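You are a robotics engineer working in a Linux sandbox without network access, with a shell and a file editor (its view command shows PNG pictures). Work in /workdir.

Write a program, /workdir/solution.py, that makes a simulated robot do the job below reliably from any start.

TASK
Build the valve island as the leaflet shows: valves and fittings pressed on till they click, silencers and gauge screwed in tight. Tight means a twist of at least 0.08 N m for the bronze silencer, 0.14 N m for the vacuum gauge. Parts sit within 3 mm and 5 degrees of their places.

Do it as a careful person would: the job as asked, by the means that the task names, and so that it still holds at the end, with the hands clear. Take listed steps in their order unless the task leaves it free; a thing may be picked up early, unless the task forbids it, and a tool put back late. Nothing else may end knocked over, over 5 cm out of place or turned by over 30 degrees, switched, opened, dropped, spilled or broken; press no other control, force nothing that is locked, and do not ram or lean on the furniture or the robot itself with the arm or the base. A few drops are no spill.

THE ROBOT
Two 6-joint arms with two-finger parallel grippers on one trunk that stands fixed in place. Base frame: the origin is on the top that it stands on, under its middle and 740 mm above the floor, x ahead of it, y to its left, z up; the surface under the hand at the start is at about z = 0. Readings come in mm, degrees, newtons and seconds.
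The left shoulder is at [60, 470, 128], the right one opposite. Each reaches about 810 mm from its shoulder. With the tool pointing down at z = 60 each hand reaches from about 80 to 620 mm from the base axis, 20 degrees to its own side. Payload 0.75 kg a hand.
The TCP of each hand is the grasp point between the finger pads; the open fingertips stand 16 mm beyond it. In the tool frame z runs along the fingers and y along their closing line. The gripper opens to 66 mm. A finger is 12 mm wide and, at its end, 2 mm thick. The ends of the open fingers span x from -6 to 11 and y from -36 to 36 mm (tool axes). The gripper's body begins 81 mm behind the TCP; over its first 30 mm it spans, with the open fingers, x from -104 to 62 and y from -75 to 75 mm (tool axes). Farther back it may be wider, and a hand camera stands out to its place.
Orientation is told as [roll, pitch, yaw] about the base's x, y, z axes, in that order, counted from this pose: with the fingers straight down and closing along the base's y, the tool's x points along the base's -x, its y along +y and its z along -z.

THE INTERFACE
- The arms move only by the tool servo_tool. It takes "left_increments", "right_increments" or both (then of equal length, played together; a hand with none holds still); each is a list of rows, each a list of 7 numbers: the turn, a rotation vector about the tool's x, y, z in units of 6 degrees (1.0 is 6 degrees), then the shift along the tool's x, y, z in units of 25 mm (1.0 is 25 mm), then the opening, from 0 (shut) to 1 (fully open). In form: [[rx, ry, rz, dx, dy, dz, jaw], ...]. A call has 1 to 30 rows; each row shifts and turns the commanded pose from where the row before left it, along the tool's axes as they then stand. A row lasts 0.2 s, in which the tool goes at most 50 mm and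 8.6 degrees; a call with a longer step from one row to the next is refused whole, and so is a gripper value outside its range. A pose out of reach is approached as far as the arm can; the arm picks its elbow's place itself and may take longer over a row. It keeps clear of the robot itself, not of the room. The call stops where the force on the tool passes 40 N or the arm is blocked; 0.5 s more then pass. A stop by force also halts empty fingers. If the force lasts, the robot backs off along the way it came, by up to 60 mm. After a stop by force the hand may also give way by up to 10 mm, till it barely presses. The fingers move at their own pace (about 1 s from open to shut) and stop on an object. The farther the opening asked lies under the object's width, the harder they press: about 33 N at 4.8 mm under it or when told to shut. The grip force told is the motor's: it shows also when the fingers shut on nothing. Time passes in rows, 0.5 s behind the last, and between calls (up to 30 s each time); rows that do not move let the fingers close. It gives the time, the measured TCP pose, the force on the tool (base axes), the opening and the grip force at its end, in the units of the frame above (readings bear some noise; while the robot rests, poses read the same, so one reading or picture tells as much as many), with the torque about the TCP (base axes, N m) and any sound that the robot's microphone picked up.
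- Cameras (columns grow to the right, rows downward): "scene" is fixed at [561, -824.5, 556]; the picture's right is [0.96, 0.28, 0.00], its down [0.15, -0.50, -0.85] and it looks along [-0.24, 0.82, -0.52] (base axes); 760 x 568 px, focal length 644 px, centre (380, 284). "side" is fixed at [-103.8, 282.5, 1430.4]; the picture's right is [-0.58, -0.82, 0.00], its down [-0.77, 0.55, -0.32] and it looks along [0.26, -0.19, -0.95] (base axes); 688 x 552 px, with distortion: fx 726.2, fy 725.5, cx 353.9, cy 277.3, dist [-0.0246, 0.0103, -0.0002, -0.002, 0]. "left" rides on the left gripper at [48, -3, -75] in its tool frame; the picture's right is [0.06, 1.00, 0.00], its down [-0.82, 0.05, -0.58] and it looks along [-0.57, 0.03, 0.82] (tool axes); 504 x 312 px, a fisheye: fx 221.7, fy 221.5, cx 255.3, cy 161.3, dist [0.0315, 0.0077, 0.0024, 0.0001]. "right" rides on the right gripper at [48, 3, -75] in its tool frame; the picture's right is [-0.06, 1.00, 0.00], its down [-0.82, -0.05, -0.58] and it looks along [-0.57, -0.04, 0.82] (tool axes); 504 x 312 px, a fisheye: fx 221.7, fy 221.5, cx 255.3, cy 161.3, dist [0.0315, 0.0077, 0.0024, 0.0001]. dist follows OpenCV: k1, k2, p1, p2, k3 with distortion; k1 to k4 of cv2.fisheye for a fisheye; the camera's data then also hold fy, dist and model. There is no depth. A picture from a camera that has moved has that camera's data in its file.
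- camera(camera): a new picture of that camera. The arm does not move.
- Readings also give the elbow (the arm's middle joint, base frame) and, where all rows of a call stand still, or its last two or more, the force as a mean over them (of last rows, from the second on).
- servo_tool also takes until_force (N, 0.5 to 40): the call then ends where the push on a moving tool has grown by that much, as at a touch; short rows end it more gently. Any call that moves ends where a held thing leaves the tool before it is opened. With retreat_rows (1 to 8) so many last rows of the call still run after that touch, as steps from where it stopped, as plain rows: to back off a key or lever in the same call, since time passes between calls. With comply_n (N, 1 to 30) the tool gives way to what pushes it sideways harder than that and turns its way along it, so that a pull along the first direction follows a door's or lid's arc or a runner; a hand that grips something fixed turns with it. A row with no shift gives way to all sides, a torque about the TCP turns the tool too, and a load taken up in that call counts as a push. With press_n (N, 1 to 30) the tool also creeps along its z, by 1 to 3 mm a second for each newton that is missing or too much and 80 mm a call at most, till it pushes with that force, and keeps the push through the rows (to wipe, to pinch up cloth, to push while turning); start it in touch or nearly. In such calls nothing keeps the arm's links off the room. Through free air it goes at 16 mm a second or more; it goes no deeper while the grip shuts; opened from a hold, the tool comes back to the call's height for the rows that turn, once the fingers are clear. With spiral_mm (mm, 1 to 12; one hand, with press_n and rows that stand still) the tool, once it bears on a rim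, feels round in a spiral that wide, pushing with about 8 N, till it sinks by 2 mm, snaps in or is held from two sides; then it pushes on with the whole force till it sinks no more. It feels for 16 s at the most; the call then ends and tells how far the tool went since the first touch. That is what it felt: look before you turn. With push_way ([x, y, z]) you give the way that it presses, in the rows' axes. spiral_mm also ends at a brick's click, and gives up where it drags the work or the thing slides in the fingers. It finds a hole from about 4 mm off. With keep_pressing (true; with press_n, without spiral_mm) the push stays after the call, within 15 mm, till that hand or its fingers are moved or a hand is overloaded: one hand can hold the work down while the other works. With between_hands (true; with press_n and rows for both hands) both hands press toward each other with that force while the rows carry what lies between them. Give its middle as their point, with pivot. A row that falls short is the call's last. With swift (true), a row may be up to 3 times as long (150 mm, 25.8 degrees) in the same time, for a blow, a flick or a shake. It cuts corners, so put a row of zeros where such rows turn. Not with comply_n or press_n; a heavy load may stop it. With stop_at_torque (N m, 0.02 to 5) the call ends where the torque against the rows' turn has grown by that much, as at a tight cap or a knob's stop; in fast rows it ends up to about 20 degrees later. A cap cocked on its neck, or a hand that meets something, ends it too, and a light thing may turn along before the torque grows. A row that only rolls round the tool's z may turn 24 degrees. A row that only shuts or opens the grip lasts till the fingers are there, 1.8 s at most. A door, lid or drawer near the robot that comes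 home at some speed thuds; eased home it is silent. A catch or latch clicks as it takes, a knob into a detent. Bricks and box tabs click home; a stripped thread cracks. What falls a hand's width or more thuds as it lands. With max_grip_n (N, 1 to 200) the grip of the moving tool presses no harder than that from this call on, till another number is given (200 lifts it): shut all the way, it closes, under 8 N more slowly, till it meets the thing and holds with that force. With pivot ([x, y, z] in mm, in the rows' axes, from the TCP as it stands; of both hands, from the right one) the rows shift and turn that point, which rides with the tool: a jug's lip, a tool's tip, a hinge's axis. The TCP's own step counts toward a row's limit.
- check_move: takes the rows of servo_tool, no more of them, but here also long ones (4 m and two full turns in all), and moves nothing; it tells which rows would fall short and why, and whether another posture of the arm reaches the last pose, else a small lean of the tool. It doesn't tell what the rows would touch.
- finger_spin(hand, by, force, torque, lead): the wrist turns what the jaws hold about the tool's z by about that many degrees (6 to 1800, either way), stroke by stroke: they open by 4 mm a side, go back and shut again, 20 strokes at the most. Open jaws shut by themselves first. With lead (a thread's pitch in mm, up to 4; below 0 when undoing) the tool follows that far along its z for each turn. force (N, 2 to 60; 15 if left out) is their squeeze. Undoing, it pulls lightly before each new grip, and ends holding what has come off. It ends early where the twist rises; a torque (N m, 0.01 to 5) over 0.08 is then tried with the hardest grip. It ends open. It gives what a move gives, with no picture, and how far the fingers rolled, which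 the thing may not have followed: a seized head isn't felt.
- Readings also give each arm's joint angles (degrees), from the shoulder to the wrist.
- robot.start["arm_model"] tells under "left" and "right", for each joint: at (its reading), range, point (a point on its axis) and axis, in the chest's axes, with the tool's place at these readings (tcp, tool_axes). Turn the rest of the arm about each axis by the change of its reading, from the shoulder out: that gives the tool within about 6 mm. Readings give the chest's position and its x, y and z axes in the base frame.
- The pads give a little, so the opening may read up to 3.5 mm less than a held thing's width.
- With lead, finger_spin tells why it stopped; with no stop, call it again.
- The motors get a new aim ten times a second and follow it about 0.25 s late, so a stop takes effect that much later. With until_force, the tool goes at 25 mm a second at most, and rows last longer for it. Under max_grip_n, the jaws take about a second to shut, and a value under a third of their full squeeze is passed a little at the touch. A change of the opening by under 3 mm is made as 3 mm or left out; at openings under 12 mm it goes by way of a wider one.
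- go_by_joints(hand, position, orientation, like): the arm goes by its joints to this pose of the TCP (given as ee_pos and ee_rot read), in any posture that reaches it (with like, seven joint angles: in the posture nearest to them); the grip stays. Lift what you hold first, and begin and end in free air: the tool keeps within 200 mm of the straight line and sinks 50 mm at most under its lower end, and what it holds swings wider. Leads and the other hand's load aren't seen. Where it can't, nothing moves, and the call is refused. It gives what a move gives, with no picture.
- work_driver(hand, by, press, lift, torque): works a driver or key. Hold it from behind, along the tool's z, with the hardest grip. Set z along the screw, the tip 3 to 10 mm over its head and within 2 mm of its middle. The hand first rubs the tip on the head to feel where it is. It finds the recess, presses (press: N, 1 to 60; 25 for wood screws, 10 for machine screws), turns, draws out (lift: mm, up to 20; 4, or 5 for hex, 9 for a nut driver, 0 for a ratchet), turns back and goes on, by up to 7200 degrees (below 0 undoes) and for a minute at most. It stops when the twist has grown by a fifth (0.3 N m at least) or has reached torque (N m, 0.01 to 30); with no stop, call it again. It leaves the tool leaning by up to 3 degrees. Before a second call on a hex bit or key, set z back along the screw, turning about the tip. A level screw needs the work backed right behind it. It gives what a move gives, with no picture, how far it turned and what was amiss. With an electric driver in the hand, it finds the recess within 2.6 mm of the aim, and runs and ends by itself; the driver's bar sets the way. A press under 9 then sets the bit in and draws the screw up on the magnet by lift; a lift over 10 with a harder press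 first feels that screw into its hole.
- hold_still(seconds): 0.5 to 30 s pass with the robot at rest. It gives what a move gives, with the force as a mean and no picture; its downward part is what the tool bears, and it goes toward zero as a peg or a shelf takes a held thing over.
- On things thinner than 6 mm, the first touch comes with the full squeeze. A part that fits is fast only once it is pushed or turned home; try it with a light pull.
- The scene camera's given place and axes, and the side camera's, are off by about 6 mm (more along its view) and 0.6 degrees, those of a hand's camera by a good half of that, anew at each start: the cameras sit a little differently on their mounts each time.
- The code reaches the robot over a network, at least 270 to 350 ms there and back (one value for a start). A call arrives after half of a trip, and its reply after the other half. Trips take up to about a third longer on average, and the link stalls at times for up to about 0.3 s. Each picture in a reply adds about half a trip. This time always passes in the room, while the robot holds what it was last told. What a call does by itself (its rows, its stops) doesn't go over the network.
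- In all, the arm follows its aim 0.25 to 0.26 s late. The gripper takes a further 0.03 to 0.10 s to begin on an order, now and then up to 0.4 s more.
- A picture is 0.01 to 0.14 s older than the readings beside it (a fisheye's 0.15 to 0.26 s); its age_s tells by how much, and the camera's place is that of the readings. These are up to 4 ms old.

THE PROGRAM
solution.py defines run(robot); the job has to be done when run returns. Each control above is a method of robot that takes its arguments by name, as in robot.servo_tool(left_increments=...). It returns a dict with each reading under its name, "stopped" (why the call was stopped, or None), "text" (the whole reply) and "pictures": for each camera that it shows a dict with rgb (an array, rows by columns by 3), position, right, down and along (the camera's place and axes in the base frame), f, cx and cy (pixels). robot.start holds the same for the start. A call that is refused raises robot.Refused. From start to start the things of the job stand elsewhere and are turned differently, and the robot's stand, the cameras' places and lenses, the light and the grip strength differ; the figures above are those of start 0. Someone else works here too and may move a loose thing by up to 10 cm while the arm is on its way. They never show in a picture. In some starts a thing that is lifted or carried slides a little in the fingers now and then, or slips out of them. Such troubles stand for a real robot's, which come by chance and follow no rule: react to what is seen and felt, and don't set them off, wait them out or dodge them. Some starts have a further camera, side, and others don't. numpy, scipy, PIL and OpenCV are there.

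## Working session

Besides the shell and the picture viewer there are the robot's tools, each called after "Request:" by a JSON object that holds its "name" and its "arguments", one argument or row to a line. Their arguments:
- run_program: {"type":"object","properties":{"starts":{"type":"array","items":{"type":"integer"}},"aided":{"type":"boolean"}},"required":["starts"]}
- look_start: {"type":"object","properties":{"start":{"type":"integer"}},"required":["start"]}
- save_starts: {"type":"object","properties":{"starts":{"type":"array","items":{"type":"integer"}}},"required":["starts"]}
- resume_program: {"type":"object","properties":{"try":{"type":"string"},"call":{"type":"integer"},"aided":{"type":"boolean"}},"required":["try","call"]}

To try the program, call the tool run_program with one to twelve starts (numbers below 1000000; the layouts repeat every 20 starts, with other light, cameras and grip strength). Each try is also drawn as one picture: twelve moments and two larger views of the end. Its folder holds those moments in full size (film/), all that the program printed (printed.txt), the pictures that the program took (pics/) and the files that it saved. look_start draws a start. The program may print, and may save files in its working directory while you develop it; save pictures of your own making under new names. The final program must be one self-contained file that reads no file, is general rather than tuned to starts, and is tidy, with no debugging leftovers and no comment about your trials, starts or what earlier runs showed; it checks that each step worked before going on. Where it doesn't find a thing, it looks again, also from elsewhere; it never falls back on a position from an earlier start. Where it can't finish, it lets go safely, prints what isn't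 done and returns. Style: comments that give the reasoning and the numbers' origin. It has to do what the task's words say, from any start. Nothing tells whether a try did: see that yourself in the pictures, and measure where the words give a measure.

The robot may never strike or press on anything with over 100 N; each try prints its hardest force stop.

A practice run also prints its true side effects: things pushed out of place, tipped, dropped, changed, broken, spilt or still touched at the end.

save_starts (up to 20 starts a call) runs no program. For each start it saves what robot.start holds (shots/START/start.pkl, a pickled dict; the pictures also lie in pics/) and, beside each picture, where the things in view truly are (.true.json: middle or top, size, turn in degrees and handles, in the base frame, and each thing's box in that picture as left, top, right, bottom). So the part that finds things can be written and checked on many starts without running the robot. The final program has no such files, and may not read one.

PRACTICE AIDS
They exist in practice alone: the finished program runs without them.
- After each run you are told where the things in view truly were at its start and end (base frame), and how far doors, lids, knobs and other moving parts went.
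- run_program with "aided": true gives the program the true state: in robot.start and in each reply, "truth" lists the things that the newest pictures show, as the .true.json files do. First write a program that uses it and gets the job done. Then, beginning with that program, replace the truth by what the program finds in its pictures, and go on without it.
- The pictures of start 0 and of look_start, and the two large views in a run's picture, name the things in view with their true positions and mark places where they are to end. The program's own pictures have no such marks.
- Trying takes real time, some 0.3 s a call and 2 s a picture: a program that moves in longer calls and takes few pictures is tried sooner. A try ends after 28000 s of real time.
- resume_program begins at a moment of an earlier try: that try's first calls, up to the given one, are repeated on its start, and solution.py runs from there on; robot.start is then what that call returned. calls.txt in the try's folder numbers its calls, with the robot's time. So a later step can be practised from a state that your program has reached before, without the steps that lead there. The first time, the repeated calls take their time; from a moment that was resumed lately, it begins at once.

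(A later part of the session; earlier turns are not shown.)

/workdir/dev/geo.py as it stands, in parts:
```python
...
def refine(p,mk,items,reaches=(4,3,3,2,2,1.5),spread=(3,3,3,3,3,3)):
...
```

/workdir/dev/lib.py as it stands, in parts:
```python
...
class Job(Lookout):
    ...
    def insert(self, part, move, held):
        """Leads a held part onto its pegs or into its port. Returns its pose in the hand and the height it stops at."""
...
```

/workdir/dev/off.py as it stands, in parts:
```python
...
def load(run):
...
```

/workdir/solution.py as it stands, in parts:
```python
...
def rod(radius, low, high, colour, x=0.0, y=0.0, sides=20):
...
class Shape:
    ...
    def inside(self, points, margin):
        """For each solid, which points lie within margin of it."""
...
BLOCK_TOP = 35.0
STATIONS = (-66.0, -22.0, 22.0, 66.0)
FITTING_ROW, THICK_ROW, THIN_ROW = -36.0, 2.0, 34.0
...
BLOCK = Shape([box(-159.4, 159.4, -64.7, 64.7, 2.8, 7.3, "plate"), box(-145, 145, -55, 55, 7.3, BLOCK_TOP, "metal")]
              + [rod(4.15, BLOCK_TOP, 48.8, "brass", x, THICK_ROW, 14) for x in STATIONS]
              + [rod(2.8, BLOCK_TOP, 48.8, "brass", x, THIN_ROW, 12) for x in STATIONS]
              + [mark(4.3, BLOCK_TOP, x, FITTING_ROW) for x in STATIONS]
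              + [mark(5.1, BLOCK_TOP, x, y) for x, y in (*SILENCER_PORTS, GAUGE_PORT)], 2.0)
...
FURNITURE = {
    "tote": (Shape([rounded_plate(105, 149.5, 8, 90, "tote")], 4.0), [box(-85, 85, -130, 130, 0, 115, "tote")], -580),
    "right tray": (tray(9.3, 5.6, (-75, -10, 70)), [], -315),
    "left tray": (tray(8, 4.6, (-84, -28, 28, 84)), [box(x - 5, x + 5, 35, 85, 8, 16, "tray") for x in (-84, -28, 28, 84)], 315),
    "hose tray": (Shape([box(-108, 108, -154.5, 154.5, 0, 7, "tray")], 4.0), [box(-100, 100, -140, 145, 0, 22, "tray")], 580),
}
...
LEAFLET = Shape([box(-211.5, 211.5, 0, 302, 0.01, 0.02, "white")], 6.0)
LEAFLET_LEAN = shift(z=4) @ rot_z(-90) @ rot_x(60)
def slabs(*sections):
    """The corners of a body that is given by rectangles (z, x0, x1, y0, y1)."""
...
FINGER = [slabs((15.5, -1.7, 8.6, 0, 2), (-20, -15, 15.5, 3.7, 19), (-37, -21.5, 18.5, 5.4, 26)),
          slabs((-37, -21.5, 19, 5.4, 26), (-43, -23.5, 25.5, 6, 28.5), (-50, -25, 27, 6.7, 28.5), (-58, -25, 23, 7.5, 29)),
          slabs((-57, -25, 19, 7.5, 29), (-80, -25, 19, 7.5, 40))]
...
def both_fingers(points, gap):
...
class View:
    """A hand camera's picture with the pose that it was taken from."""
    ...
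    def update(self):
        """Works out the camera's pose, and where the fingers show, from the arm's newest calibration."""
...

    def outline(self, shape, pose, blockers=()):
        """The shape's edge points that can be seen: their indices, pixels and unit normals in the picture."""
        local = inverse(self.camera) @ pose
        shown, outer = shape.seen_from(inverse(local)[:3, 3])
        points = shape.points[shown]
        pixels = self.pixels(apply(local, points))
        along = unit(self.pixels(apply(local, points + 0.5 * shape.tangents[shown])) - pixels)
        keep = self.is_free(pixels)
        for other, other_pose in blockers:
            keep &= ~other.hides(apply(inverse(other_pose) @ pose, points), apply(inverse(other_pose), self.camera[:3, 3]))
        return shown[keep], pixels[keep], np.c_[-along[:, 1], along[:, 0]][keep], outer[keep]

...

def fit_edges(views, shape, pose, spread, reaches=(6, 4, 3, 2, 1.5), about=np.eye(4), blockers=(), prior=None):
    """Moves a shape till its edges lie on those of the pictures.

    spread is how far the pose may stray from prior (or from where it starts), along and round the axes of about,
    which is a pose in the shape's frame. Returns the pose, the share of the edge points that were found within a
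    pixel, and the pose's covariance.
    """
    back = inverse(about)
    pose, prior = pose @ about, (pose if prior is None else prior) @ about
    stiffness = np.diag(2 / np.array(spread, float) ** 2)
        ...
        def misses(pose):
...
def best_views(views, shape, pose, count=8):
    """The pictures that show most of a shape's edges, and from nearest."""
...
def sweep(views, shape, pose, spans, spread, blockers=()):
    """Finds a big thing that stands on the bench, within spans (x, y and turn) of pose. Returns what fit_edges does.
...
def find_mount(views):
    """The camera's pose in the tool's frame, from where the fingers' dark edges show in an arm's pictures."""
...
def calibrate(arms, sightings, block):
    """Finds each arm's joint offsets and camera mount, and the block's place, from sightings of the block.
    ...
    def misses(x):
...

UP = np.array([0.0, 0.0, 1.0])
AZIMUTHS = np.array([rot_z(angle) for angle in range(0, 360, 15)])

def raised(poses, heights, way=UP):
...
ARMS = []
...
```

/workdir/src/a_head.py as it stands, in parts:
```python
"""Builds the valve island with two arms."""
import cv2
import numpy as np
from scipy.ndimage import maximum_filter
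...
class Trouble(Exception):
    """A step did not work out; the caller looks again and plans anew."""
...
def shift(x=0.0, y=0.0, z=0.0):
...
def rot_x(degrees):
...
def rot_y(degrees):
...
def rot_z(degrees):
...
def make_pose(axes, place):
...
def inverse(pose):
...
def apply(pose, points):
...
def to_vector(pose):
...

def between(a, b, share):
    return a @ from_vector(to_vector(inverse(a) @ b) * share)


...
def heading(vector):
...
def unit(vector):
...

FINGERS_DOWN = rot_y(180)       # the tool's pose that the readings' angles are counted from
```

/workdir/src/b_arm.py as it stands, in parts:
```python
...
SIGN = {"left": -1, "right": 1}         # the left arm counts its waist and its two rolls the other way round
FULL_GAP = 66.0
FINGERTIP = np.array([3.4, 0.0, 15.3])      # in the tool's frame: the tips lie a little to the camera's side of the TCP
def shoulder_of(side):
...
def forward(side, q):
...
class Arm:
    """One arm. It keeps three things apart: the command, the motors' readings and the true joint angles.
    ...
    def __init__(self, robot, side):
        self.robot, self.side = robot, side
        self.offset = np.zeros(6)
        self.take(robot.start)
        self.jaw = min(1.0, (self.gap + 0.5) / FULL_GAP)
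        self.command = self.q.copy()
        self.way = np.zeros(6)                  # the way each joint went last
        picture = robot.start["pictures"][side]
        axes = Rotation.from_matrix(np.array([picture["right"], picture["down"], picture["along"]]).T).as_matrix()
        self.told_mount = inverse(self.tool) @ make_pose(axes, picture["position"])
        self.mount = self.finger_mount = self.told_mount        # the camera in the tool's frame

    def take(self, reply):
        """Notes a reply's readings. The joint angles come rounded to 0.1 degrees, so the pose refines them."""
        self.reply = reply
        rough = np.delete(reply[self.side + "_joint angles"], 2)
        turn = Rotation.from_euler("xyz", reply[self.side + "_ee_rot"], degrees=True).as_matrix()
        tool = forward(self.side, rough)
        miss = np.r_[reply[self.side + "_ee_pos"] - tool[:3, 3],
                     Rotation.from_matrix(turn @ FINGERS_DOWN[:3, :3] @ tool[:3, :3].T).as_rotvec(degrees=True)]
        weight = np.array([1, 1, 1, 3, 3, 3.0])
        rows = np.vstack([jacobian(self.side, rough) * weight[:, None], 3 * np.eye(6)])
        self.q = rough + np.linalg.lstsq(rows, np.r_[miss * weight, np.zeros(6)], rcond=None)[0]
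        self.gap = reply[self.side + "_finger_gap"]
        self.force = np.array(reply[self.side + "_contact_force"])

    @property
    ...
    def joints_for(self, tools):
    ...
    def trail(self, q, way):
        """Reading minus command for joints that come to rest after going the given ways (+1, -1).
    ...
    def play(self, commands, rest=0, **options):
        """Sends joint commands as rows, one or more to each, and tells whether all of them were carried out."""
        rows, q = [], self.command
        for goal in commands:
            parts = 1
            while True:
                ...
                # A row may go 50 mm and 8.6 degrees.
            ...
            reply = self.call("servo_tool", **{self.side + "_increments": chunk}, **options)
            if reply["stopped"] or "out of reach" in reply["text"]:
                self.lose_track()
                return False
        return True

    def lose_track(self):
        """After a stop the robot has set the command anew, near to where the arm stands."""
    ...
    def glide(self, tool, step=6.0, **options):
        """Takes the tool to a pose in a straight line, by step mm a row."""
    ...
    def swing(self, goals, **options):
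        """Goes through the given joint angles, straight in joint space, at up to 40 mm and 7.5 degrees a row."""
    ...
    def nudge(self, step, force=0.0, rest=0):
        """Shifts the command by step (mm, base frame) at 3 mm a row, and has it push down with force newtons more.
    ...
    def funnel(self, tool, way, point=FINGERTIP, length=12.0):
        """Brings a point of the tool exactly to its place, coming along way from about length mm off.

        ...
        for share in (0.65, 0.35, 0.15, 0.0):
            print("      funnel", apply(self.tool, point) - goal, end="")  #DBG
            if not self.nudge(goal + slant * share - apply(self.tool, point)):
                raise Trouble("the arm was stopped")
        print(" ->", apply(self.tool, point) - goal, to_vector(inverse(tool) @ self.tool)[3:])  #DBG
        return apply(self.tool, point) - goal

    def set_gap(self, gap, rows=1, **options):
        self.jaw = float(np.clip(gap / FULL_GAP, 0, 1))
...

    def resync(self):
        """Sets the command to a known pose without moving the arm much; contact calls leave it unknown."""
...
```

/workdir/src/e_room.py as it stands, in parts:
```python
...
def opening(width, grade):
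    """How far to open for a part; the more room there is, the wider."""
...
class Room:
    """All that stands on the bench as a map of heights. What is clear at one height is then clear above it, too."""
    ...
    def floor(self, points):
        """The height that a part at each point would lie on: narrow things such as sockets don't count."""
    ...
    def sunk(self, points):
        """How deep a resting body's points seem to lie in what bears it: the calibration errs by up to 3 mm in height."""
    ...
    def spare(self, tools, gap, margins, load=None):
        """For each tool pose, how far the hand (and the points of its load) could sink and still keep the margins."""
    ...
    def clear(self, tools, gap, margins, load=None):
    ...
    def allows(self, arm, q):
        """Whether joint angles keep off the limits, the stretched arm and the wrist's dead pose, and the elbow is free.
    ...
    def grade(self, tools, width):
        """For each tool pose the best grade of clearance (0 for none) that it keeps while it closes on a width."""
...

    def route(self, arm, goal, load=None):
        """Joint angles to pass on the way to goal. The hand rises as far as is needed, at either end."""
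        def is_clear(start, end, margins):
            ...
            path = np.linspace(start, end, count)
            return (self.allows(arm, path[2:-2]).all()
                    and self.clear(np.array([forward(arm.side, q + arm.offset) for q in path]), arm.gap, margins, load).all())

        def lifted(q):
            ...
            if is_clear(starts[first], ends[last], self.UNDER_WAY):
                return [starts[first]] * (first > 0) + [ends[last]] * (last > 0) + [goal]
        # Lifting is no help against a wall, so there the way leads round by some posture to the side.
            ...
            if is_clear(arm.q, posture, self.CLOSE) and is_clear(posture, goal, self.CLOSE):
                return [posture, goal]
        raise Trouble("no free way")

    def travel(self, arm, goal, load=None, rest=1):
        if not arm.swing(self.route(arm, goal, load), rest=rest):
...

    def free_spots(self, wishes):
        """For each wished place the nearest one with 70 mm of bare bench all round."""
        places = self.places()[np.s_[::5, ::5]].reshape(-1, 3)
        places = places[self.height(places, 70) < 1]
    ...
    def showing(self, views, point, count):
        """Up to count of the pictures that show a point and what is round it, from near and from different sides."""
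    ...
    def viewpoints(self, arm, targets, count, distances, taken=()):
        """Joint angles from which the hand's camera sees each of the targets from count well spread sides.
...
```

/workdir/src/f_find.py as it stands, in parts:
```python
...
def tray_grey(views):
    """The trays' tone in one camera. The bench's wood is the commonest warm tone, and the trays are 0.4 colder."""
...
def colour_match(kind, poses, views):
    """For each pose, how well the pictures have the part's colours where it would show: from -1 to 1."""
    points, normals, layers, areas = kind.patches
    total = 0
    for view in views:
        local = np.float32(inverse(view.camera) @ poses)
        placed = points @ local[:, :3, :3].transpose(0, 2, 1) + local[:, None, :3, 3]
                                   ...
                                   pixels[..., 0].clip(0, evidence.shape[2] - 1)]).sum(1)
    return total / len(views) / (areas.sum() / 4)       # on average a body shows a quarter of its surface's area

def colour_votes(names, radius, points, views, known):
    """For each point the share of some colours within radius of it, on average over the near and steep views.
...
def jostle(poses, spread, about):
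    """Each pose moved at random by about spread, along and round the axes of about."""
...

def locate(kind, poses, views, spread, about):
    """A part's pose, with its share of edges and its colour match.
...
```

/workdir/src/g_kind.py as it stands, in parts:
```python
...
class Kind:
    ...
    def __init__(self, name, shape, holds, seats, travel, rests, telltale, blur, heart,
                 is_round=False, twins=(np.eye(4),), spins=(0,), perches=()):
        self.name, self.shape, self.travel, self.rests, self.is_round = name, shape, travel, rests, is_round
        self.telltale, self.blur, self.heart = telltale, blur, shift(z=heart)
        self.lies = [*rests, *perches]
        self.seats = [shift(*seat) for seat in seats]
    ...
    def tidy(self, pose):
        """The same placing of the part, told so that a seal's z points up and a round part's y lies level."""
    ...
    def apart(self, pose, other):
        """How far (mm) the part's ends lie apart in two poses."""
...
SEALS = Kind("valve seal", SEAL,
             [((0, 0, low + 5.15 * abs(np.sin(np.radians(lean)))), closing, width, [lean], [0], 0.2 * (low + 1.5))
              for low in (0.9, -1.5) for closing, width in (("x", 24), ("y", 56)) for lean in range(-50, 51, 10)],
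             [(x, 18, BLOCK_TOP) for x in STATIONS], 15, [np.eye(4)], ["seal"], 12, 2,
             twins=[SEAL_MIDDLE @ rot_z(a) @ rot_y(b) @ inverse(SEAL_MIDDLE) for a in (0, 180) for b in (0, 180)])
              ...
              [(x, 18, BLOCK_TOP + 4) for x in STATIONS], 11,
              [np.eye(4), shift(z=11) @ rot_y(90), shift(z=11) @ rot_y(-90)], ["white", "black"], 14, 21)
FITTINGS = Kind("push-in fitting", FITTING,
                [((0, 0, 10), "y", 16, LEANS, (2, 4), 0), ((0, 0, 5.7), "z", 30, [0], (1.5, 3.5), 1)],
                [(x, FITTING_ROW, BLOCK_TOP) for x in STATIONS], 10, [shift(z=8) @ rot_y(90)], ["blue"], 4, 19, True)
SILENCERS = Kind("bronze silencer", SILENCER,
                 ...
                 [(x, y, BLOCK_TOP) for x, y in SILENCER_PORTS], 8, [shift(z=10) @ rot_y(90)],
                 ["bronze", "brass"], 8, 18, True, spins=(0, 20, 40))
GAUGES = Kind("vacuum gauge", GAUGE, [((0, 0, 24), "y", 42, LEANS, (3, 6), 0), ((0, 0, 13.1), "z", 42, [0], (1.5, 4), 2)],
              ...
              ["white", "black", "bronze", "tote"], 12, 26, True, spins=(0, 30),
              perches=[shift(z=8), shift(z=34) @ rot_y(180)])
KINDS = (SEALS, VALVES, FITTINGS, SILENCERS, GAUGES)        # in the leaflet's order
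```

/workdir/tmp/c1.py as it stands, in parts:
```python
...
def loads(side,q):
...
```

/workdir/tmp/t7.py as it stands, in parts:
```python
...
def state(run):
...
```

```bash
cd /workdir; grep -h -E "shut|in hand|hover|block " runs/008*/printed.txt runs/010*/printed.txt | cut -c1-150; python3 - <<'E'
import sys; sys.path.insert(0,'dev')
from off import *
import collections
seen=collections.Counter()
for run in ('008_start0','010_start0','011_start0','012_start0','014_start29','015_start32'):
    for e in load(run):
        if e['kind']=='call':
            r=e['reply']
            for l in r['text'].split('\n'):
                if not l.startswith(('left_','right_','chest','clock')): seen[l[:200]]+=1
            if r['stopped']: seen['STOP '+str(r['stopped'])]+=1
            if 'snap' in r['text']: k={k:v for k,v in r.items() if not k.startswith(('left','right','text'))}
print(k)
for l,n in seen.items(): print(n,l)
E
head -5 runs/012_start0/calls.txt | cut -c1-200
```

```text
    hover 0.96 [ 0.06 -0.04  0.07  0.29  0.01 -0.27]
    shut 23.5 9.3 [ 0.57  1.87 -1.48]
    in hand 0.93 [ 0.74 -0.01 -0.79 -0.15 -1.67 -0.27] 23.5
    in hand 0.88 [ 0.03  0.04  0.05 -0.25 -0.32 -0.03] 23.5
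    in hand 0.88 [ 0.07 -0.04 -0.23 -0.16  0.46  0.02] 23.5
    block 0.69 [ 0.01  0.34 -0.06  0.02 -0.01  0.05]
    hover 0.97 [-0.05 -0.06 -0.03  0.06  0.07  0.15]
    shut 23.5 9.8 [-0.89  0.2  -0.68]
    in hand 0.84 [-0.62 -0.01 -0.03 -0.2  -1.43 -0.37] 23.5
    in hand 0.85 [-0.03  0.03 -0.21 -0.34  0.28  0.14] 23.5
    in hand 0.85 [ 0.06  0.   -0.2  -0.29  0.19  0.02] 23.5
    block 0.71 [-0.05  0.02 -0.07  0.04 -0.    0.04]
    hover 0.78 [0.03 0.18 0.03 0.   0.39 0.04]
    shut 55.4 32.8 [-0.89 -1.49  0.05]
    in hand 0.78 [ 0.73 -0.03 -0.5  -0.18 -0.57 -0.14] 55.4
    in hand 0.74 [-0.1  -0.17  0.25 -0.14 -0.03 -0.33] 55.6
    in hand 0.72 [ 0.09  0.07 -0.25 -0.1   0.15 -0.07] 55.6
    block 0.7 [-0.32 -0.09  0.19 -0.03  0.02  0.05]
    in hand 0.54 [-0.7  -1.32  7.5   1.08 -4.35 -0.18] 55.6
    part.seat = n; job.examine(part); print('  RESULT', part.kind.name, to_vector(inverse(job.block @ part.kind.seats[n]) @ part.pose))
    hover 0.82 [ 0.45  0.01  0.12 -1.31  0.84 -0.04]
    shut 14.3 32.7 [ 0.36  1.1  -0.65]
    in hand 0.82 [-1.05 -0.01  0.39 -0.25  0.21 -0.25] 14.3
    in hand 0.88 [ 0.07  0.02  0.12 -0.06 -0.39 -0.07] 14.3
    block 0.79 [ 0.21 -0.19 -0.04 -0.04  0.06 -0.04]
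    in hand 0.83 [ 0.64 -0.03 -0.25  0.11 -0.2   0.2 ] 14.6
    hover 0.58 [-0.07  0.05 -0.01  0.16  0.08  0.1 ]
    shut 14.6 33.0 [-0.29 -0.21 -0.37]
    in hand 0.72 [-0.43  0.01 -0.43 -0.03  0.55 -0.07] 14.6
    in hand 0.61 [-0.04  0.03  0.3  -0.    0.34  0.02] 14.6
    hover 0.83 [-0.28 -0.01 -0.09  0.06 -0.5   0.36]
    shut 14.6 33.0 [1.26 1.85 2.73]
    in hand 0.68 [ 2.08 -0.02  1.14 -0.13  1.84 -0.12] 14.6
    in hand 0.85 [-0.31 -0.04  0.7  -0.21 -2.29 -0.18] 14.6
    block 0.82 [-0.12 -0.1   0.16  0.03 -0.02  0.01]
    in hand 0.94 [ 0.59  0.02 -0.82  0.25 -2.06  0.27] 14.6
    hover 0.39 [-0.04 -0.06  0.04 -0.25  0.07 -0.36]
    shut 18.6 33.0 [ 0.39 -1.62 -0.19]
    in hand 0.62 [ 0.61 -0.15  0.06 -0.28  0.69  0.08] 18.6
    in hand 0.71 [  4.07   0.95   9.91   5.72  21.25 -14.82] 18.6
    block 0.8 [-0.74  0.4  -0.28 -0.06  0.19 -0.03]
    hover 0.66 [ 0.04 -0.07  0.02 -0.18  0.06 -0.54]
    shut 40.2 33.1 [-1.22  0.13  0.03]
    in hand 0.73 [-1.19 -0.04  0.54 -0.1   2.1  -0.04] 40.2
    in hand 0.68 [-0.04 -0.02  0.01 -0.17 -0.21  0.19] 40.2
    hover 0.89 [-0.02  0.18  0.01 -0.12 -0.26  1.13]
    shut 40.2 32.2 [1.04 0.11 0.16]
    in hand 0.92 [-0.34  0.05  0.71 -0.03 -0.09 -0.18] 40.2
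    in hand 0.94 [ 0.22 -0.09  0.1   0.28  0.56  0.52] 40.2
    block 0.83 [-0.44 -1.04 -0.09 -0.02 -0.05  0.06]
{'stopped': None, 'clock': 187.3, 'chest position': [-0.1, -0.1, 128.1], 'chest axes': [[1.0, 0.0, 0.0002], [0.0, 1.0, 0.0], [-0.0002, 0.0, 1.0]], 'heard': 'snap', 'truth': [{'name': 'manifold block', 'centre': [401.0, 42.0, 25.0], 'size': [320.0, 130.0, 50.0], 'yaw': -88.0, 'tilt': 0, 'foot_top_z': [0.0, 50.0]}, {'name': 'valve seal', 'centre': [430.0, 433.0, 18.0], 'size': [24.0, 56.0, 4.0], 'yaw': -90.0, 'tilt': 0, 'foot_top_z': [16.0, 20.0]}, {'name': 'valve seal', 'centre': [430.0, 377.0, 18.0], 'size': [24.0, 56.0, 4.0], 'yaw': -90.0, 'tilt': 0, 'foot_top_z': [16.0, 20.0]}, {'name': 'valve seal', 'centre': [430.0, 321.0, 18.0], 'size': [24.0, 56.0, 4.0], 'yaw': -90.0, 'tilt': 0, 'foot_top_z': [16.0, 20.0]}, {'name': 'valve seal', 'centre': [430.0, 265.0, 18.0], 'size': [24.0, 56.0, 4.0], 'yaw': -90.0, 'tilt': 0, 'foot_top_z': [16.0, 20.0]}, {'name': 'solenoid valve', 'centre': [386.0, -184.0, 19.0], 'size': [22.0, 56.0, 54.0], 'yaw': 108.0, 'tilt': 90, 'foot_top_z': [8.0, 30.0]}, {'name': 'push-in fitting', 'centre': [524.0, 449.0, 8.0], 'size': [16.0, 16.0, 31.0], 'yaw': -91.0, 'tilt': 90, 'foot_top_z': [0.0, 16.0]}, {'name': 'solenoid valve', 'centre': [509.0, -233.0, 18.0], 'size': [22.0, 56.0, 54.0], 'yaw': 0.0, 'tilt': 85, 'foot_top_z': [0.0, 35.0]}, {'name': 'push-in fitting', 'centre': [366.0, 19.0, 41.0], 'size': [16.0, 16.0, 31.0], 'yaw': 134.0, 'tilt': 2, 'foot_top_z': [25.0, 57.0]}, {'name': 'solenoid valve', 'centre': [255.0, -334.0, 19.0], 'size': [22.0, 56.0, 54.0], 'yaw': 99.0, 'tilt': 90, 'foot_top_z': [8.0, 30.0]}, {'name': 'push-in fitting', 'centre': [483.0, 345.0, 16.0], 'size': [16.0, 16.0, 31.0], 'yaw': 176.0, 'tilt': 90, 'foot_top_z':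 [6.0, 26.0]}, {'name': 'solenoid valve', 'centre': [216.0, -250.0, 15.0], 'size': [22.0, 56.0, 54.0], 'yaw': 180.0, 'tilt': 99, 'foot_top_z': [-1.0, 31.0]}, {'name': 'push-in fitting', 'centre': [362.0, 107.0, 41.0], 'size': [16.0, 16.0, 31.0], 'yaw': -117.0, 'tilt': 0, 'foot_top_z': [25.0, 56.0]}, {'name': 'bronze silencer', 'centre': [240.0, -172.0, 18.0], 'size': [23.0, 20.0, 46.0], 'yaw': 76.0, 'tilt': 91, 'foot_top_z': [5.0, 31.0]}, {'name': 'bronze silencer', 'centre': [304.0, -169.0, 18.0], 'size': [23.0, 20.0, 46.0], 'yaw': 170.0, 'tilt': 91, 'foot_top_z': [7.0, 29.0]}, {'name': 'vacuum gauge', 'centre': [532.0, -374.0, 21.0], 'size': [42.0, 42.0, 42.0], 'yaw': 90.0, 'tilt': 90, 'foot_top_z': [-4.0, 45.0]}]}
12 right joints allow a turn about the tool's z of: [180.0, -160.0]
5 left joints allow a turn about the tool's z of: [240.0, -100.0]
3 left joints allow a turn about the tool's z of: [260.0, -80.0]
10 left joints allow a turn about the tool's z of: [220.0, -130.0]
9 left joints allow a turn about the tool's z of: [200.0, -150.0]
36 left joints allow a turn about the tool's z of: [210.0, -130.0]
2 left joints allow a turn about the tool's z of: [230.0, -120.0]
4 left joints allow a turn about the tool's z of: [280.0, -60.0]
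4 left joints allow a turn about the tool's z of: [250.0, -90.0]
10 left joints allow a turn about the tool's z of: [190.0, -150.0]
8 left joints allow a turn about the tool's z of: [220.0, -120.0]
2 left joints allow a turn about the tool's z of: [230.0, -110.0]
6 left joints allow a turn about the tool's z of: [150.0, -190.0]
3 right joints allow a turn about the tool's z of: [190.0, -150.0]
2 right joints allow a turn about the tool's z of: [290.0, -50.0]
5 right joints allow a turn about the tool's z of: [300.0, -40.0]
21 right joints allow a turn about the tool's z of: [60.0, -280.0]
8 right joints allow a turn about the tool's z of: [10.0, -330.0]
4 right joints allow a turn about the tool's z of: [60.0, -290.0]
3 heard: snap
4 right joints allow a turn about the tool's z of: [50.0, -290.0]
3 left joints allow a turn about the tool's z of: [100.0, -240.0]
2 left joints allow a turn about the tool's z of: [160.0, -190.0]
2 left joints allow a turn about the tool's z of: [180.0, -160.0]
2 left joints allow a turn about the tool's z of: [60.0, -280.0]
9 left joints allow a turn about the tool's z of: [20.0, -320.0]
9 left joints allow a turn about the tool's z of: [110.0, -230.0]
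20 left joints allow a turn about the tool's z of: [120.0, -230.0]
2 left joints allow a turn about the tool's z of: [140.0, -210.0]
3 left joints allow a turn about the tool's z of: [140.0, -200.0]
1 left joints allow a turn about the tool's z of: [50.0, -290.0]
4 left joints allow a turn about the tool's z of: [80.0, -260.0]
3 left joints allow a turn about the tool's z of: [70.0, -280.0]
3 right joints allow a turn about the tool's z of: [140.0, -210.0]
3 right joints allow a turn about the tool's z of: [70.0, -270.0]
18 right joints allow a turn about the tool's z of: [280.0, -60.0]
4 right joints allow a turn about the tool's z of: [250.0, -90.0]
7 right joints allow a turn about the tool's z of: [250.0, -100.0]
15 right joints allow a turn about the tool's z of: [240.0, -100.0]
1 left joints allow a turn about the tool's z of: [260.0, -90.0]
6 right joints allow a turn about the tool's z of: [140.0, -200.0]
7 right joints allow a turn about the tool's z of: [100.0, -240.0]
6 right joints allow a turn about the tool's z of: [110.0, -240.0]
5 left joints allow a turn about the tool's z of: [200.0, -140.0]
1 left joints allow a turn about the tool's z of: [270.0, -70.0]
1 right joints allow a turn about the tool's z of: [200.0, -150.0]
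3 right joints allow a turn about the tool's z of: [150.0, -190.0]
15 right joints allow a turn about the tool's z of: [160.0, -180.0]
3 left joints allow a turn about the tool's z of: [160.0, -180.0]
8 left joints allow a turn about the tool's z of: [40.0, -300.0]
1 left joints allow a turn about the tool's z of: [50.0, -300.0]
11 left joints allow a turn about the tool's z of: [70.0, -270.0]
2 right joints allow a turn about the tool's z of: [160.0, -190.0]
2 right joints allow a turn about the tool's z of: [90.0, -250.0]
10 right joints allow a turn about the tool's z of: [170.0, -170.0]
1 fingers rolled: 360.0
1 strokes: 5
1 fingers rolled: 76.0
1 strokes: 2
1 stopped: the grip shut on nothing
1 STOP the grip shut on nothing
3 fingers rolled: 0.0
3 strokes: 0
3 stopped: the jaws are shut, and hold nothing
3 STOP the jaws are shut, and hold nothing
1 right joints allow a turn about the tool's z of: [300.0, -50.0]
14 right joints allow a turn about the tool's z of: [320.0, -20.0]
8 right joints allow a turn about the tool's z of: [260.0, -80.0]
5 right joints allow a turn about the tool's z of: [220.0, -120.0]
5 right joints allow a turn about the tool's z of: [200.0, -140.0]
8 right joints allow a turn about the tool's z of: [120.0, -220.0]
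5 right joints allow a turn about the tool's z of: [80.0, -260.0]
5 right joints allow a turn about the tool's z of: [40.0, -300.0]
6 right joints allow a turn about the tool's z of: [20.0, -320.0]
1 left joints allow a turn about the tool's z of: [130.0, -210.0]
2 left joints allow a turn about the tool's z of: [60.0, -290.0]
2 left joints allow a turn about the tool's z of: [210.0, -140.0]
1 right joints allow a turn about the tool's z of: [240.0, -110.0]
2 right joints allow a turn about the tool's z of: [170.0, -180.0]
1 right joints allow a turn about the tool's z of: [40.0, -310.0]
2 right joints allow a turn about the tool's z of: [80.0, -270.0]
3 right joints allow a turn about the tool's z of: [220.0, -130.0]
3 right joints allow a turn about the tool's z of: [210.0, -130.0]
1 right joints allow a turn about the tool's z of: [310.0, -40.0]
3 right joints allow a turn about the tool's z of: [110.0, -230.0]
2 right joints allow a turn about the tool's z of: [120.0, -230.0]
1 right joints allow a turn about the tool's z of: [230.0, -110.0]
1 left joints allow a turn about the tool's z of: [290.0, -60.0]
1 left joints allow a turn about the tool's z of: [240.0, -110.0]
1 stops so far: 1, the hardest at 49 N
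1 stopped in row 8 (left hand): the force on the tool passed its limit at 49 N (the readings are from after the stop); the commanded pose is now the measured one
1 STOP stopped in row 8 (left hand): the force on the tool passed its limit at 49 N (the readings are from after the stop); the commanded pose is now the measured one
3 left joints allow a turn about the tool's z of: [100.0, -250.0]
1 left joints allow a turn about the tool's z of: [170.0, -170.0]
2 right joints allow a turn about the tool's z of: [270.0, -80.0]
2 right joints allow a turn about the tool's z of: [90.0, -260.0]
1 right joints allow a turn about the tool's z of: [130.0, -210.0]
1 right joints allow a turn about the tool's z of: [70.0, -280.0]
1 right joints allow a turn about the tool's z of: [290.0, -60.0]
1 right joints allow a turn about the tool's z of: [270.0, -70.0]
1 right joints allow a turn about the tool's z of: [130.0, -220.0]
1 right joints allow a turn about the tool's z of: [100.0, -250.0]
1 left joints allow a turn about the tool's z of: [90.0, -250.0]
1 the left upper arm leant on something, up to 95 N
1 hardest press of base, trunk or arm so far: 88 N
1 stops so far: 1
1 stopped in row 10 (left hand): the arm was blocked (upper arm on something outside); the commanded pose is now the measured one
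1 STOP stopped in row 10 (left hand): the arm was blocked (upper arm on something outside); the commanded pose is now the measured one
1 0.9 s go_by_joints
2 2.0 s go_by_joints
3 6.6 s servo_tool
4 9.3 s servo_tool
5 9.6 s camera
```

```bash
cd /workdir; cat > src/h_plan.py <<'E'


# ---------------------------------------------------------------- choosing grips

AZIMUTHS = np.array([rot_z(angle) for angle in range(0, 360, 15)])
REGRIP = 5.0        # what a further move costs, on the scale of rate()


def way_out(tools):
    """The steepest way up on which the open fingers slide past what lies between them."""
    closing = tools[..., :3, 1]
    return unit(UP - closing * closing[..., 2:])


def hover_height(room, tools, gap, load=None, least=25):
    """How far above each pose the hand is free to swing."""
    return np.maximum(least, -room.spare(tools, gap, Room.HOVER, load))


def rate(arm, tools, widths, room, least=25):
    """What it costs to grip or let go at each tool pose (inf where it can't be done), and its grade of clearance."""
    lean = np.degrees(np.arccos(np.clip(-tools[..., 2, 2], -1, 1)))
    tilt = np.degrees(np.arcsin(np.clip(np.abs(tools[..., 2, 1]), 0, 1)))       # of the closing line
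    q = arm.joints_for(tools)
    usable = (lean < 62) & (tilt < 40) & room.allows(arm, q)
    grades = np.zeros(usable.shape, int)
    for width in np.unique(widths):
        these = usable & (widths == width)
        grades[these] = room.grade(tools[these], width)
        these &= grades > 0
        hover = raised(tools[these], hover_height(room, tools[these], opening(width, 4), least=least) + 5)
        grades[these] *= room.allows(arm, arm.joints_for(hover))
    # Beside tight room, what costs is a tool that leans far, a stretched or folded arm, and joints near their limits.
    cost = (np.array([np.inf, 11, 6, 2, 0])[grades] + (lean / 45) ** 4 + (lean / 45) ** 2 + (tilt / 12) ** 2
            + np.maximum(50 - q[..., 2], 0) / 8 + np.maximum(q[..., 2] - 135, 0) / 6 + np.maximum(q[..., 4] - 112, 0) / 8
            + np.maximum(30 - q[..., 4], 0) / 8 + (q[..., 3] / 80) ** 2 + (q[..., 5] / 160) ** 4)
    for failed in arm.failures:
        cost += 4 * ((np.linalg.norm(tools[..., :3, 3] - failed[:3, 3], axis=-1) < 12)
                     & ((tools[..., :3, :3] * failed[:3, :3]).sum((-1, -2)) > 2.85))        # within 22 degrees
    return np.where(grades > 0, cost, np.inf), grades


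def rate_grips(arm, kind, pose, room, least=25):
    """The cost, tool pose and grade of each of a kind's grips with the part at pose.

    A round part can be gripped from any side, and the best side is taken.
    """
    tools = pose @ (AZIMUTHS if kind.is_round else AZIMUTHS[:1])[:, None] @ kind.grips
    cost, grades = rate(arm, tools, kind.widths, room, least)
    side, index = cost.argmin(0), np.arange(len(kind.grips))
    return cost[side, index] + kind.costs, tools[side, index], grades[side, index]


def resting_poses(kind, spots):
    return [kind.tidy(shift(*spot) @ rot_z(yaw) @ rest) for spot in spots for rest in kind.rests for yaw in range(0, 360, 30)]


class Move:
    """One pick and place.

    held is the part's pose in the tool's frame and goal its pose at the end, on the seat or on the bench. cost is that
    of the whole chain of moves that this one begins.
    """

    def __init__(self, part, arm, width, gap, held, goal, to_seat, cost):
        self.part, self.arm, self.width, self.gap = part, arm, width, gap
        self.held, self.goal, self.to_seat, self.cost = held, goal, to_seat, cost

    @property
    def load(self):
        return apply(self.held, self.part.kind.skin)

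    def aim(self, goals, room):
        """Takes the best of some goals for the part as it is held now. Tells whether any of them can be reached."""
        kind = self.part.kind
        goals = (np.array(goals)[:, None] @ (AZIMUTHS if kind.is_round else kind.twins)).reshape(-1, 4, 4)
        cost, grades = rate(self.arm, raised(goals @ inverse(self.held), kind.drop), self.width, room,
                            kind.travel + 18 if self.to_seat else 25)
        self.goal, self.gap = goals[cost.argmin()], opening(self.width, grades[cost.argmin()])
        return np.isfinite(cost.min())


def plan_move(arms, part, seat, room, spots):
    """The first move of the cheapest chain that takes a part to a seat, by way of rests on the bench's free spots.

    With no seat, the part only goes to one of the spots.
    """
    def node(pose, lift, least=25):
        rated = [rate_grips(arm, kind, raised(pose, lift), room, least) for arm in arms]
        return lift, *(np.concatenate(column) for column in zip(*rated))

    kind = part.kind
    nodes = [node(kind.tidy(part.pose), room.sunk(apply(part.pose, kind.skin)))]
    if not np.isfinite(nodes[0][1]).any():
        return None
    if seat is not None:
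        nodes += [node(seat @ twin, kind.drop, kind.travel + 18) for twin in kind.twins if twin[2, 2] > 0]
    seats = len(nodes)
    if min([(nodes[0][1] + entry[1]).min() for entry in nodes[1:]], default=np.inf) > REGRIP + 2:
        nodes += [node(pose, kind.drop / 2) for pose in resting_poses(kind, spots)]
    costs = np.array([entry[1] for entry in nodes])
    hops = np.array([(cost + costs).min(1) for cost in costs]) + REGRIP
    np.fill_diagonal(hops, np.inf)
    hops[:, 0] = np.inf
    to_go = np.full(len(nodes), np.inf)
    to_go[1:None if seat is None else seats] = 0
    for _ in range(3):
        to_go = np.minimum(to_go, (hops + to_go).min(1))
    if not np.isfinite(to_go[0]):
        return None
    following = (hops[0] + to_go).argmin()
    index = (costs[0] + costs[following]).argmin()
    (sunk, _, picks, grades), (lift, _, puts, _) = nodes[0], nodes[following]
    held, width = inverse(picks[index]) @ raised(part.pose, sunk), kind.widths[index % len(kind.grips)]
    return Move(part, arms[index // len(kind.grips)], width, opening(width, grades[index]), held,
                raised(puts[index], -lift) @ held, following < seats, to_go[0])
E
cat > src/i_look.py <<'E'


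# ---------------------------------------------------------------- looking round

class Part:
    def __init__(self, kind, pose):
        self.kind, self.pose = kind, pose
        self.views = []         # close pictures of it as it lies now
        self.seat = None        # the number of the seat that it is on
        self.fast = False       # whether it has clicked or is screwed tight
        self.checked = False    # whether it has been seen in its place since

    @property
    def middle(self):
        return apply(self.pose, self.kind.middle)

    def overlaps(self, kind, pose):
        """Whether another part at pose would take up some of this one's space, more than by merely touching it."""
        return self.kind.shape.inside(apply(inverse(self.pose) @ pose, kind.skin), 1.5).any(0).mean() > 0.3


def bodies_of(solids, pose):
    return [apply(pose, solid.corners) for solid in solids if not solid.flat]


def grid(xs, ys, step, z=0.0):
    return np.stack(np.meshgrid(np.arange(xs[0], xs[1] + 1, step), np.arange(ys[0], ys[1] + 1, step), z, indexing="ij"),
                    -1).reshape(-1, 3)


def level(pose):
    """The nearest pose that stands flat on the bench."""
    return shift(*pose[:2, 3]) @ rot_z(heading(pose[:3, 0]))


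def distance(points, point):
    """As seen from above."""
    return np.linalg.norm((np.asarray(points) - point)[..., :2], axis=-1)


# The post between the arms, and their feet.
ROBOT = [slabs((0, -200, 100, -70, 70), (900, -200, 100, -70, 70))] + [
    rod(radius, 0, top, "black", 60, y, 12).corners for y in (-470, 470) for radius, top in ((112, 25), (82, 170))]


def walls(ahead, left):
    """The bench stands in a corner. No wall can be nearer than the left arm's foot."""
    left = max(left, 580)
    return [slabs((0, ahead, 840, -1000, 1000), (900, ahead, 840, -1000, 1000)),
            slabs((0, -200, 840, left, 1000), (900, -200, 840, left, 1000))]


class Lookout:
    """Keeps track of what stands where, and takes the cameras round to find out."""

    def __init__(self, robot):
        self.robot = robot
        self.arms = [Arm(robot, "left"), Arm(robot, "right")]
        self.parts, self.furniture, self.sightings = [], {}, {}
        self.block, self.leaflet, self.walls = None, [], []
        self.unseen = 130.0     # how high things may stand where they have not been seen: a height, or a map of heights

    def room(self, without=None, parts=None):
        bodies = ROBOT + self.walls + self.leaflet + ([] if self.block is None else bodies_of(BLOCK.solids, self.block))
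        for name, pose in self.furniture.items():
            bodies += bodies_of(FURNITURE[name][0].solids + FURNITURE[name][1], pose)
        for part in self.parts if parts is None else parts:
            bodies += [] if part is without else bodies_of(part.kind.shape.solids, part.pose)
        return Room(self.unseen, bodies)

    def blockers(self, point, without=None):
        """The shapes, with their poses, that may hide something near a point."""
        return ([(part.kind.shape, part.pose) for part in self.parts if part is not without and distance(part.middle, point) < 130]
                + [(FURNITURE[name][0], pose) for name, pose in self.furniture.items() if distance(pose[:3, 3], point) < 260])

    def park(self, arm, room):
        """Takes an arm ahead of its own shoulder, where it is out of the other one's way."""
        q = arm.joints_for(shift(280, -SIGN[arm.side] * 440, 230) @ FINGERS_DOWN)
        if np.abs(arm.q - q).max() > 10:
            room.travel(arm, q, FULL_GAP)

    def take_turn(self, arm, room):
        self.park(self.arms[arm is self.arms[0]], room)

    def look_at(self, targets, count, distances=(105, 140), arm=None, taken=(), gaps=(FULL_GAP,)):
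        """New pictures, so that with those taken each of the targets is seen from count sides."""
        room, targets = self.room(), np.reshape(targets, (-1, 3))
        # Of two arms that are about as near, the one that is at work already looks.
        for arm in [arm] if arm else sorted(self.arms, key=lambda arm: distance(targets.mean(0), shoulder_of(arm.side))
                                            + 0.3 * distance(targets.mean(0), arm.tool[:3, 3])):
            views = []
            for number, q in enumerate(room.viewpoints(arm, targets, count, distances, taken)):
                self.take_turn(arm, room)
                room.travel(arm, q, gaps[number % len(gaps)])
                views.append(arm.look())
            if views:
                break
        return views

    # ---- the first look round

    def survey(self):
        """Calibrates the arms and finds all that is on the bench."""
        views = self.find_block()
        self.leaflet = [self.find_leaflet(views)]
        self.unseen = 130.0
        views += self.look_over_bench(views)
        for arm in self.arms:
            arm.grey = tray_grey([view for view in views if view.arm is arm])
        for name in FURNITURE:
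            self.find_furniture(name, views, shift(360, self.block[1, 3] + FURNITURE[name][2]) @ rot_z(-90), (60, 60, 14))
        self.walls, self.unseen = self.find_walls(views), 0.0
        self.spot_parts(views, self.bench(4))
        self.sightings = {}

    def bench(self, step):
        """Places all over the bench, as far as the arms reach."""
        return grid((140, 700), self.block[1, 3] + np.array([-540, 540]), step)

    def look_over_bench(self, taken=()):
        views, places = [], self.bench(40) + [10, 0, 15]
        places = places[(places[:, 0] < 680) & (Room(0, ROBOT + self.leaflet).height(places) < 1)]
        for arm in self.arms[::-1]:
            views += self.look_at(places[SIGN[arm.side] * (self.block[1, 3] - places[:, 1]) > 0], 3, (190, 250), arm, taken)
        return views

    def sight_block(self, views, spans):
        """Looks for the block in each picture that has not shown it yet, and calibrates the arms on all sightings."""
        guess = shift(390, 0) @ rot_z(-90) if self.block is None else self.block
        for view in views:
            view.update()
            # A camera that is not calibrated yet sees the bench as sloping, by up to 6 degrees.
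            for slope in () if view in self.sightings else (np.eye(4), rot_x(4), rot_x(-4), rot_y(4), rot_y(-4)):
                pose, share, covariance = sweep([view], BLOCK, guess @ slope, spans, (15, 15, 15, 6, 6, 6))
                if share > 0.64:
                    self.sightings[view] = inverse(view.camera) @ pose, covariance
                    self.block = pose if self.block is None else self.block
                    break
        while self.sightings:
            self.block, misses = calibrate(self.arms, self.sightings, self.block)
            print("  calibrated", to_vector(self.block)[[0, 1, 5]], len(misses), misses.mean().round(2), misses.max().round(2))  #DBG
            if misses.max() < 3:
                break
            del self.sightings[list(self.sightings)[misses.argmax()]]

    def find_block(self):
        """Finds the block and calibrates both arms on it, first from far and then from near. Returns the pictures."""
        anywhere = (150, 250, 30)
        self.sight_block([View(self.robot.start["pictures"][arm.side], arm) for arm in self.arms], anywhere)
        for arm in self.arms:
            arm.resync()
        for arm in self.arms:
            if self.block is None:
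                self.sight_block(self.look_at(grid((330, 430), (-150, 150), 100), 2, (300, 350), arm), anywhere)
        if self.block is None:
            raise Trouble("the manifold block is not to be seen")
        # Beside the block lie only parts, 62 mm high at the most. Behind it, the leaflet leans somewhere. Till they are
        # seen, the walls are taken to be some 50 mm nearer than the bench's size lets expect.
        x, y = self.block[:2, 3]
        self.unseen = np.where((np.abs(Room.places() - [x, y, 0]) < [150, 330, 1]).all(-1), 65, self.unseen)
        self.leaflet = [slabs((0, x + 85, 840, y - 260, y + 260), (270, x + 240, 840, y - 260, y + 260))]
        self.walls = walls(690, y + 610)
        ends = apply(self.block, [[-130, 0, BLOCK_TOP], [0, 0, BLOCK_TOP], [130, 0, BLOCK_TOP]])
        for arm in self.arms:
            views = []
            for targets, count, distances in ((ends, 2, (240, 300)), (ends[1], 9, (140, 220)), (ends, 8, (160, 260))):
                if sum(view.arm is arm for view in self.sightings) < 9:
                    # Where the fingers show at two openings tells where the camera sits.
                    views += self.look_at(targets, count, distances, arm, gaps=(FULL_GAP, 40))
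                    arm.finger_mount = find_mount(views)
                    self.sight_block(views, (40, 40, 8) if count == 2 else (20, 20, 4))
            if sum(view.arm is arm for view in self.sightings) < 6:
                raise Trouble("the %s arm can't be calibrated" % arm.side)
        for view in self.sightings:
            view.update()
        return list(self.sightings)

    def find_leaflet(self, views):
        """The leaflet and its stand as one body. If it is not made out, the body takes in all where it may be."""
        guess = shift(*self.block[:3, 3] + [150, 0, 0]) @ LEAFLET_LEAN
        for attempt in range(2):
            best = sorted(views, key=lambda view: -len(view.outline(LEAFLET, guess)[0]))[:8]
            pose, share, _ = sweep(best, LEAFLET, guess, (70, 80, 12), (8, 8, 8, 2, 2, 4))
            print("  leaflet", round(share, 2), pose[:3, 3])  #DBG
            if share > 0.65:
                board = apply(pose, slabs((2, -214, 214, -4, 305)))
                return np.vstack([board, board * [1, 1, 0], board[board[:, 2] > 100] * [1, 1, 0] + [60, 0, 0]])
            views = views + self.look_at(apply(guess, [[-200, 30, 30], [200, 30, 30]]), 2, (250, 330))
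        return self.leaflet[0]

    def find_furniture(self, name, views, guess, spans):
        """Finds a tray or the tote within spans of a guess. If the pictures don't show it, more are taken."""
        shape = FURNITURE[name][0]
        for attempt in range(3):
            pose, share, _ = sweep(best_views(views, shape, guess), shape, guess, spans, (8, 8, 1, 0.3, 0.3, 3))
            print("  furniture", name, round(share, 2), to_vector(pose)[[0, 1, 2, 5]])  #DBG
            if share > 0.48 - 0.05 * attempt:
                self.furniture[name] = level(pose)
                return
            views, spans = views + self.look_at(apply(guess, grid((-80, 80), (-100, 100), 80)), 3, (220, 300)), (120, 120, 30)
        raise Trouble("the %s is not to be seen" % name)

    def find_walls(self, views):
        """The walls, 20 mm inside of where the bench's wood is seen to reach."""
        y, extents = self.block[1, 3], []
        for axis, places in enumerate((grid((690, 900), (y - 500, y + 500), 10), grid((530, 690), (y + 610, y + 900), 10))):
            wood = np.sort(places[colour_votes(["wood"], 3, places, views, self.leaflet) > 0.5, axis])
            extents.append(max([places[0, axis], *wood[:-4] - 20]))
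        return walls(*extents)

    # ---- the parts

    def missing(self, kind):
        return len(kind.seats) - sum(part.kind is kind for part in self.parts)

    def spot_parts(self, views, cells, on_block=False):
        """Seeks the missing parts over some cells of the bench, in pictures already taken."""
        bare = self.room(parts=[])
        # The block, the tote, the hoses and the like have the parts' colours, too.
        known = ROBOT[1:] + self.leaflet + ([] if on_block else bodies_of(BLOCK.solids[:2], self.block))
        known += [body for name in ("tote", "hose tray") for body in bodies_of(FURNITURE[name][0].solids + FURNITURE[name][1],
                                                                               self.furniture[name])]
        for kind in filter(self.missing, KINDS):
            free = cells[self.room().height(cells) < (50 if on_block else 24)]
            points = np.vstack([free + np.outer(bare.floor(free) + height, UP) for height in (6, 12, 22)])
            votes = colour_votes(kind.telltale, kind.blur, points, views,
                                 known + [body for part in self.parts for body in bodies_of(part.kind.shape.solids, part.pose)])
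            fits = []
            for _ in range(self.missing(kind) + 6):
                if sum(merit > 0.72 for merit, _ in fits) >= self.missing(kind) or votes.max(initial=0) < 0.1:
                    break
                seed = points[votes.argmax()]
                votes[distance(points, seed) < 2.2 * kind.blur + 4] = 0
                near = bare.showing(views, seed, 4)
                if len(near) > 1:
                    pose, merit = search(kind, seed, near, bare.floor(seed))
                    if not any(other.overlaps(kind, pose) and best > merit - 0.1 for best, other in fits):
                        fits.append((merit, Part(kind, pose)))
            for merit, found in sorted(fits, key=lambda fit: -fit[0]):
                if self.missing(kind) and merit > 0.55 and not any(part.overlaps(kind, found.pose) for part in self.parts):
                    print("  spotted", kind.name, found.middle, round(merit, 2))  #DBG
                    self.parts.append(found)

    def measure(self, part, views):
        """A part's pose in pictures, if it is about where it was, and the merit of that fit."""
        kind, blockers = part.kind, self.blockers(part.middle, part)
        pose, merit = refine(kind, part.pose, views, (3, 3, 3, 6, 6, 12), shift(*kind.middle), blockers)
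        if merit < 0.7:
            heart = (part.pose @ kind.heart)[:3, 3]
            other, other_merit = search(kind, heart, views, self.room(parts=[]).floor(heart), blockers)
            if other_merit > merit + 0.05 and not any(each.overlaps(kind, other) for each in self.parts if each is not part):
                return other, other_merit
        return pose, merit

    def examine(self, part):
        """Measures a loose part in close pictures, and with it what is near."""
        views = self.look_at(part.middle, 3)
        pose, merit = self.measure(part, views)
        print("    examine", part.kind.name, round(merit, 2), apply(pose, part.kind.middle), round(part.kind.apart(pose, part.pose), 1))  #DBG
        if merit < 0.55:
            raise Trouble("a %s is not where it was" % part.kind.name)
        part.pose, part.views = pose, views
        # The calibration errs by a millimetre or two from place to place, but alike for things that lie together.
        for name, pose in self.furniture.items():
            about = shift(*apply(inverse(pose), part.middle)[:2])
            if (np.abs(about[:2, 3]) < FURNITURE[name][0].solids[0].outline.max(0) + 45).all():
                pose, share, _ = fit_edges(views, FURNITURE[name][0], pose, (2, 2, 1.5, 0.3, 0.3, 0.5), about=about,
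                                           blockers=[(each.kind.shape, each.pose) for each in self.parts
                                                     if distance(each.middle, part.middle) < 130])
                print("      near", name, round(share, 2), to_vector(inverse(self.furniture[name] @ about) @ pose @ about)[:3])  #DBG
                if share > 0.5:
                    self.furniture[name] = level(pose)
        for other in self.parts:
            if other is not part and other.seat is None and distance(other.middle, part.middle) < 80:
                near = self.room(parts=[part]).showing(views, other.middle, 3)
                if len(near) > 1:
                    pose, merit = self.measure(other, near)
                    print("      near", other.kind.name, round(merit, 2), round(other.kind.apart(pose, other.pose), 1))  #DBG
                    if merit > 0.65:
                        other.pose = pose

    def local_block(self, views, point, hidden_by=()):
        """The block's pose as pictures show it round a point on it."""
        about = inverse(self.block) @ shift(*point)
        block, share, _ = fit_edges(views, BLOCK, self.block, (1.2, 1.2, 0.5, 0.2, 0.2, 0.3), about=about, blockers=[
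            *hidden_by, *((part.kind.shape, part.pose) for part in self.parts if part.seat is not None)])
        print("    block", round(share, 2), to_vector(inverse(self.block @ about) @ block @ about))  #DBG
        if share < 0.4:
            raise Trouble("the manifold block is not where it was")
        return block

    def review(self, centre, radius):
        """Looks anew at all that lies within radius of a place, since something there is not as it was."""
        self.unseen = np.where(distance(Room.places(), centre) < radius + 60, 100, 0)
        try:
            if radius > 400:
                views = self.look_over_bench()
            else:
                places = self.bench(50)
                places = places[(distance(places, centre) < radius) & (Room(0, ROBOT + self.leaflet).height(places) < 1)]
                views = self.look_at(np.vstack([places, centre * [1, 1, 0]]) + [0, 0, 15], 3, (180, 240))
            for name, pose in self.furniture.items():
                shape = FURNITURE[name][0]
                if (distance(pose[:3, 3], centre) < radius + 60
                        and fit_edges(best_views(views, shape, pose), shape, pose, (2, 2, 1, 0.3, 0.3, 1))[1] < 0.45):
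                    self.find_furniture(name, views, pose, (110, 110, 30))
            if distance(self.block[:3, 3], centre) < radius + 100:
                self.follow_block(views)
        finally:
            self.unseen = 0.0
        bare = self.room(parts=[])
        for part in [part for part in self.parts if part.seat is None and distance(part.middle, centre) < radius]:
            near = bare.showing(views, part.middle, 4)
            part.views = []
            if len(near) > 1:
                part.pose, merit = self.measure(part, near)
                if merit < 0.55:
                    print("    gone", part.kind.name, part.middle, round(merit, 2))  #DBG
                    self.parts.remove(part)
        cells = self.bench(4)
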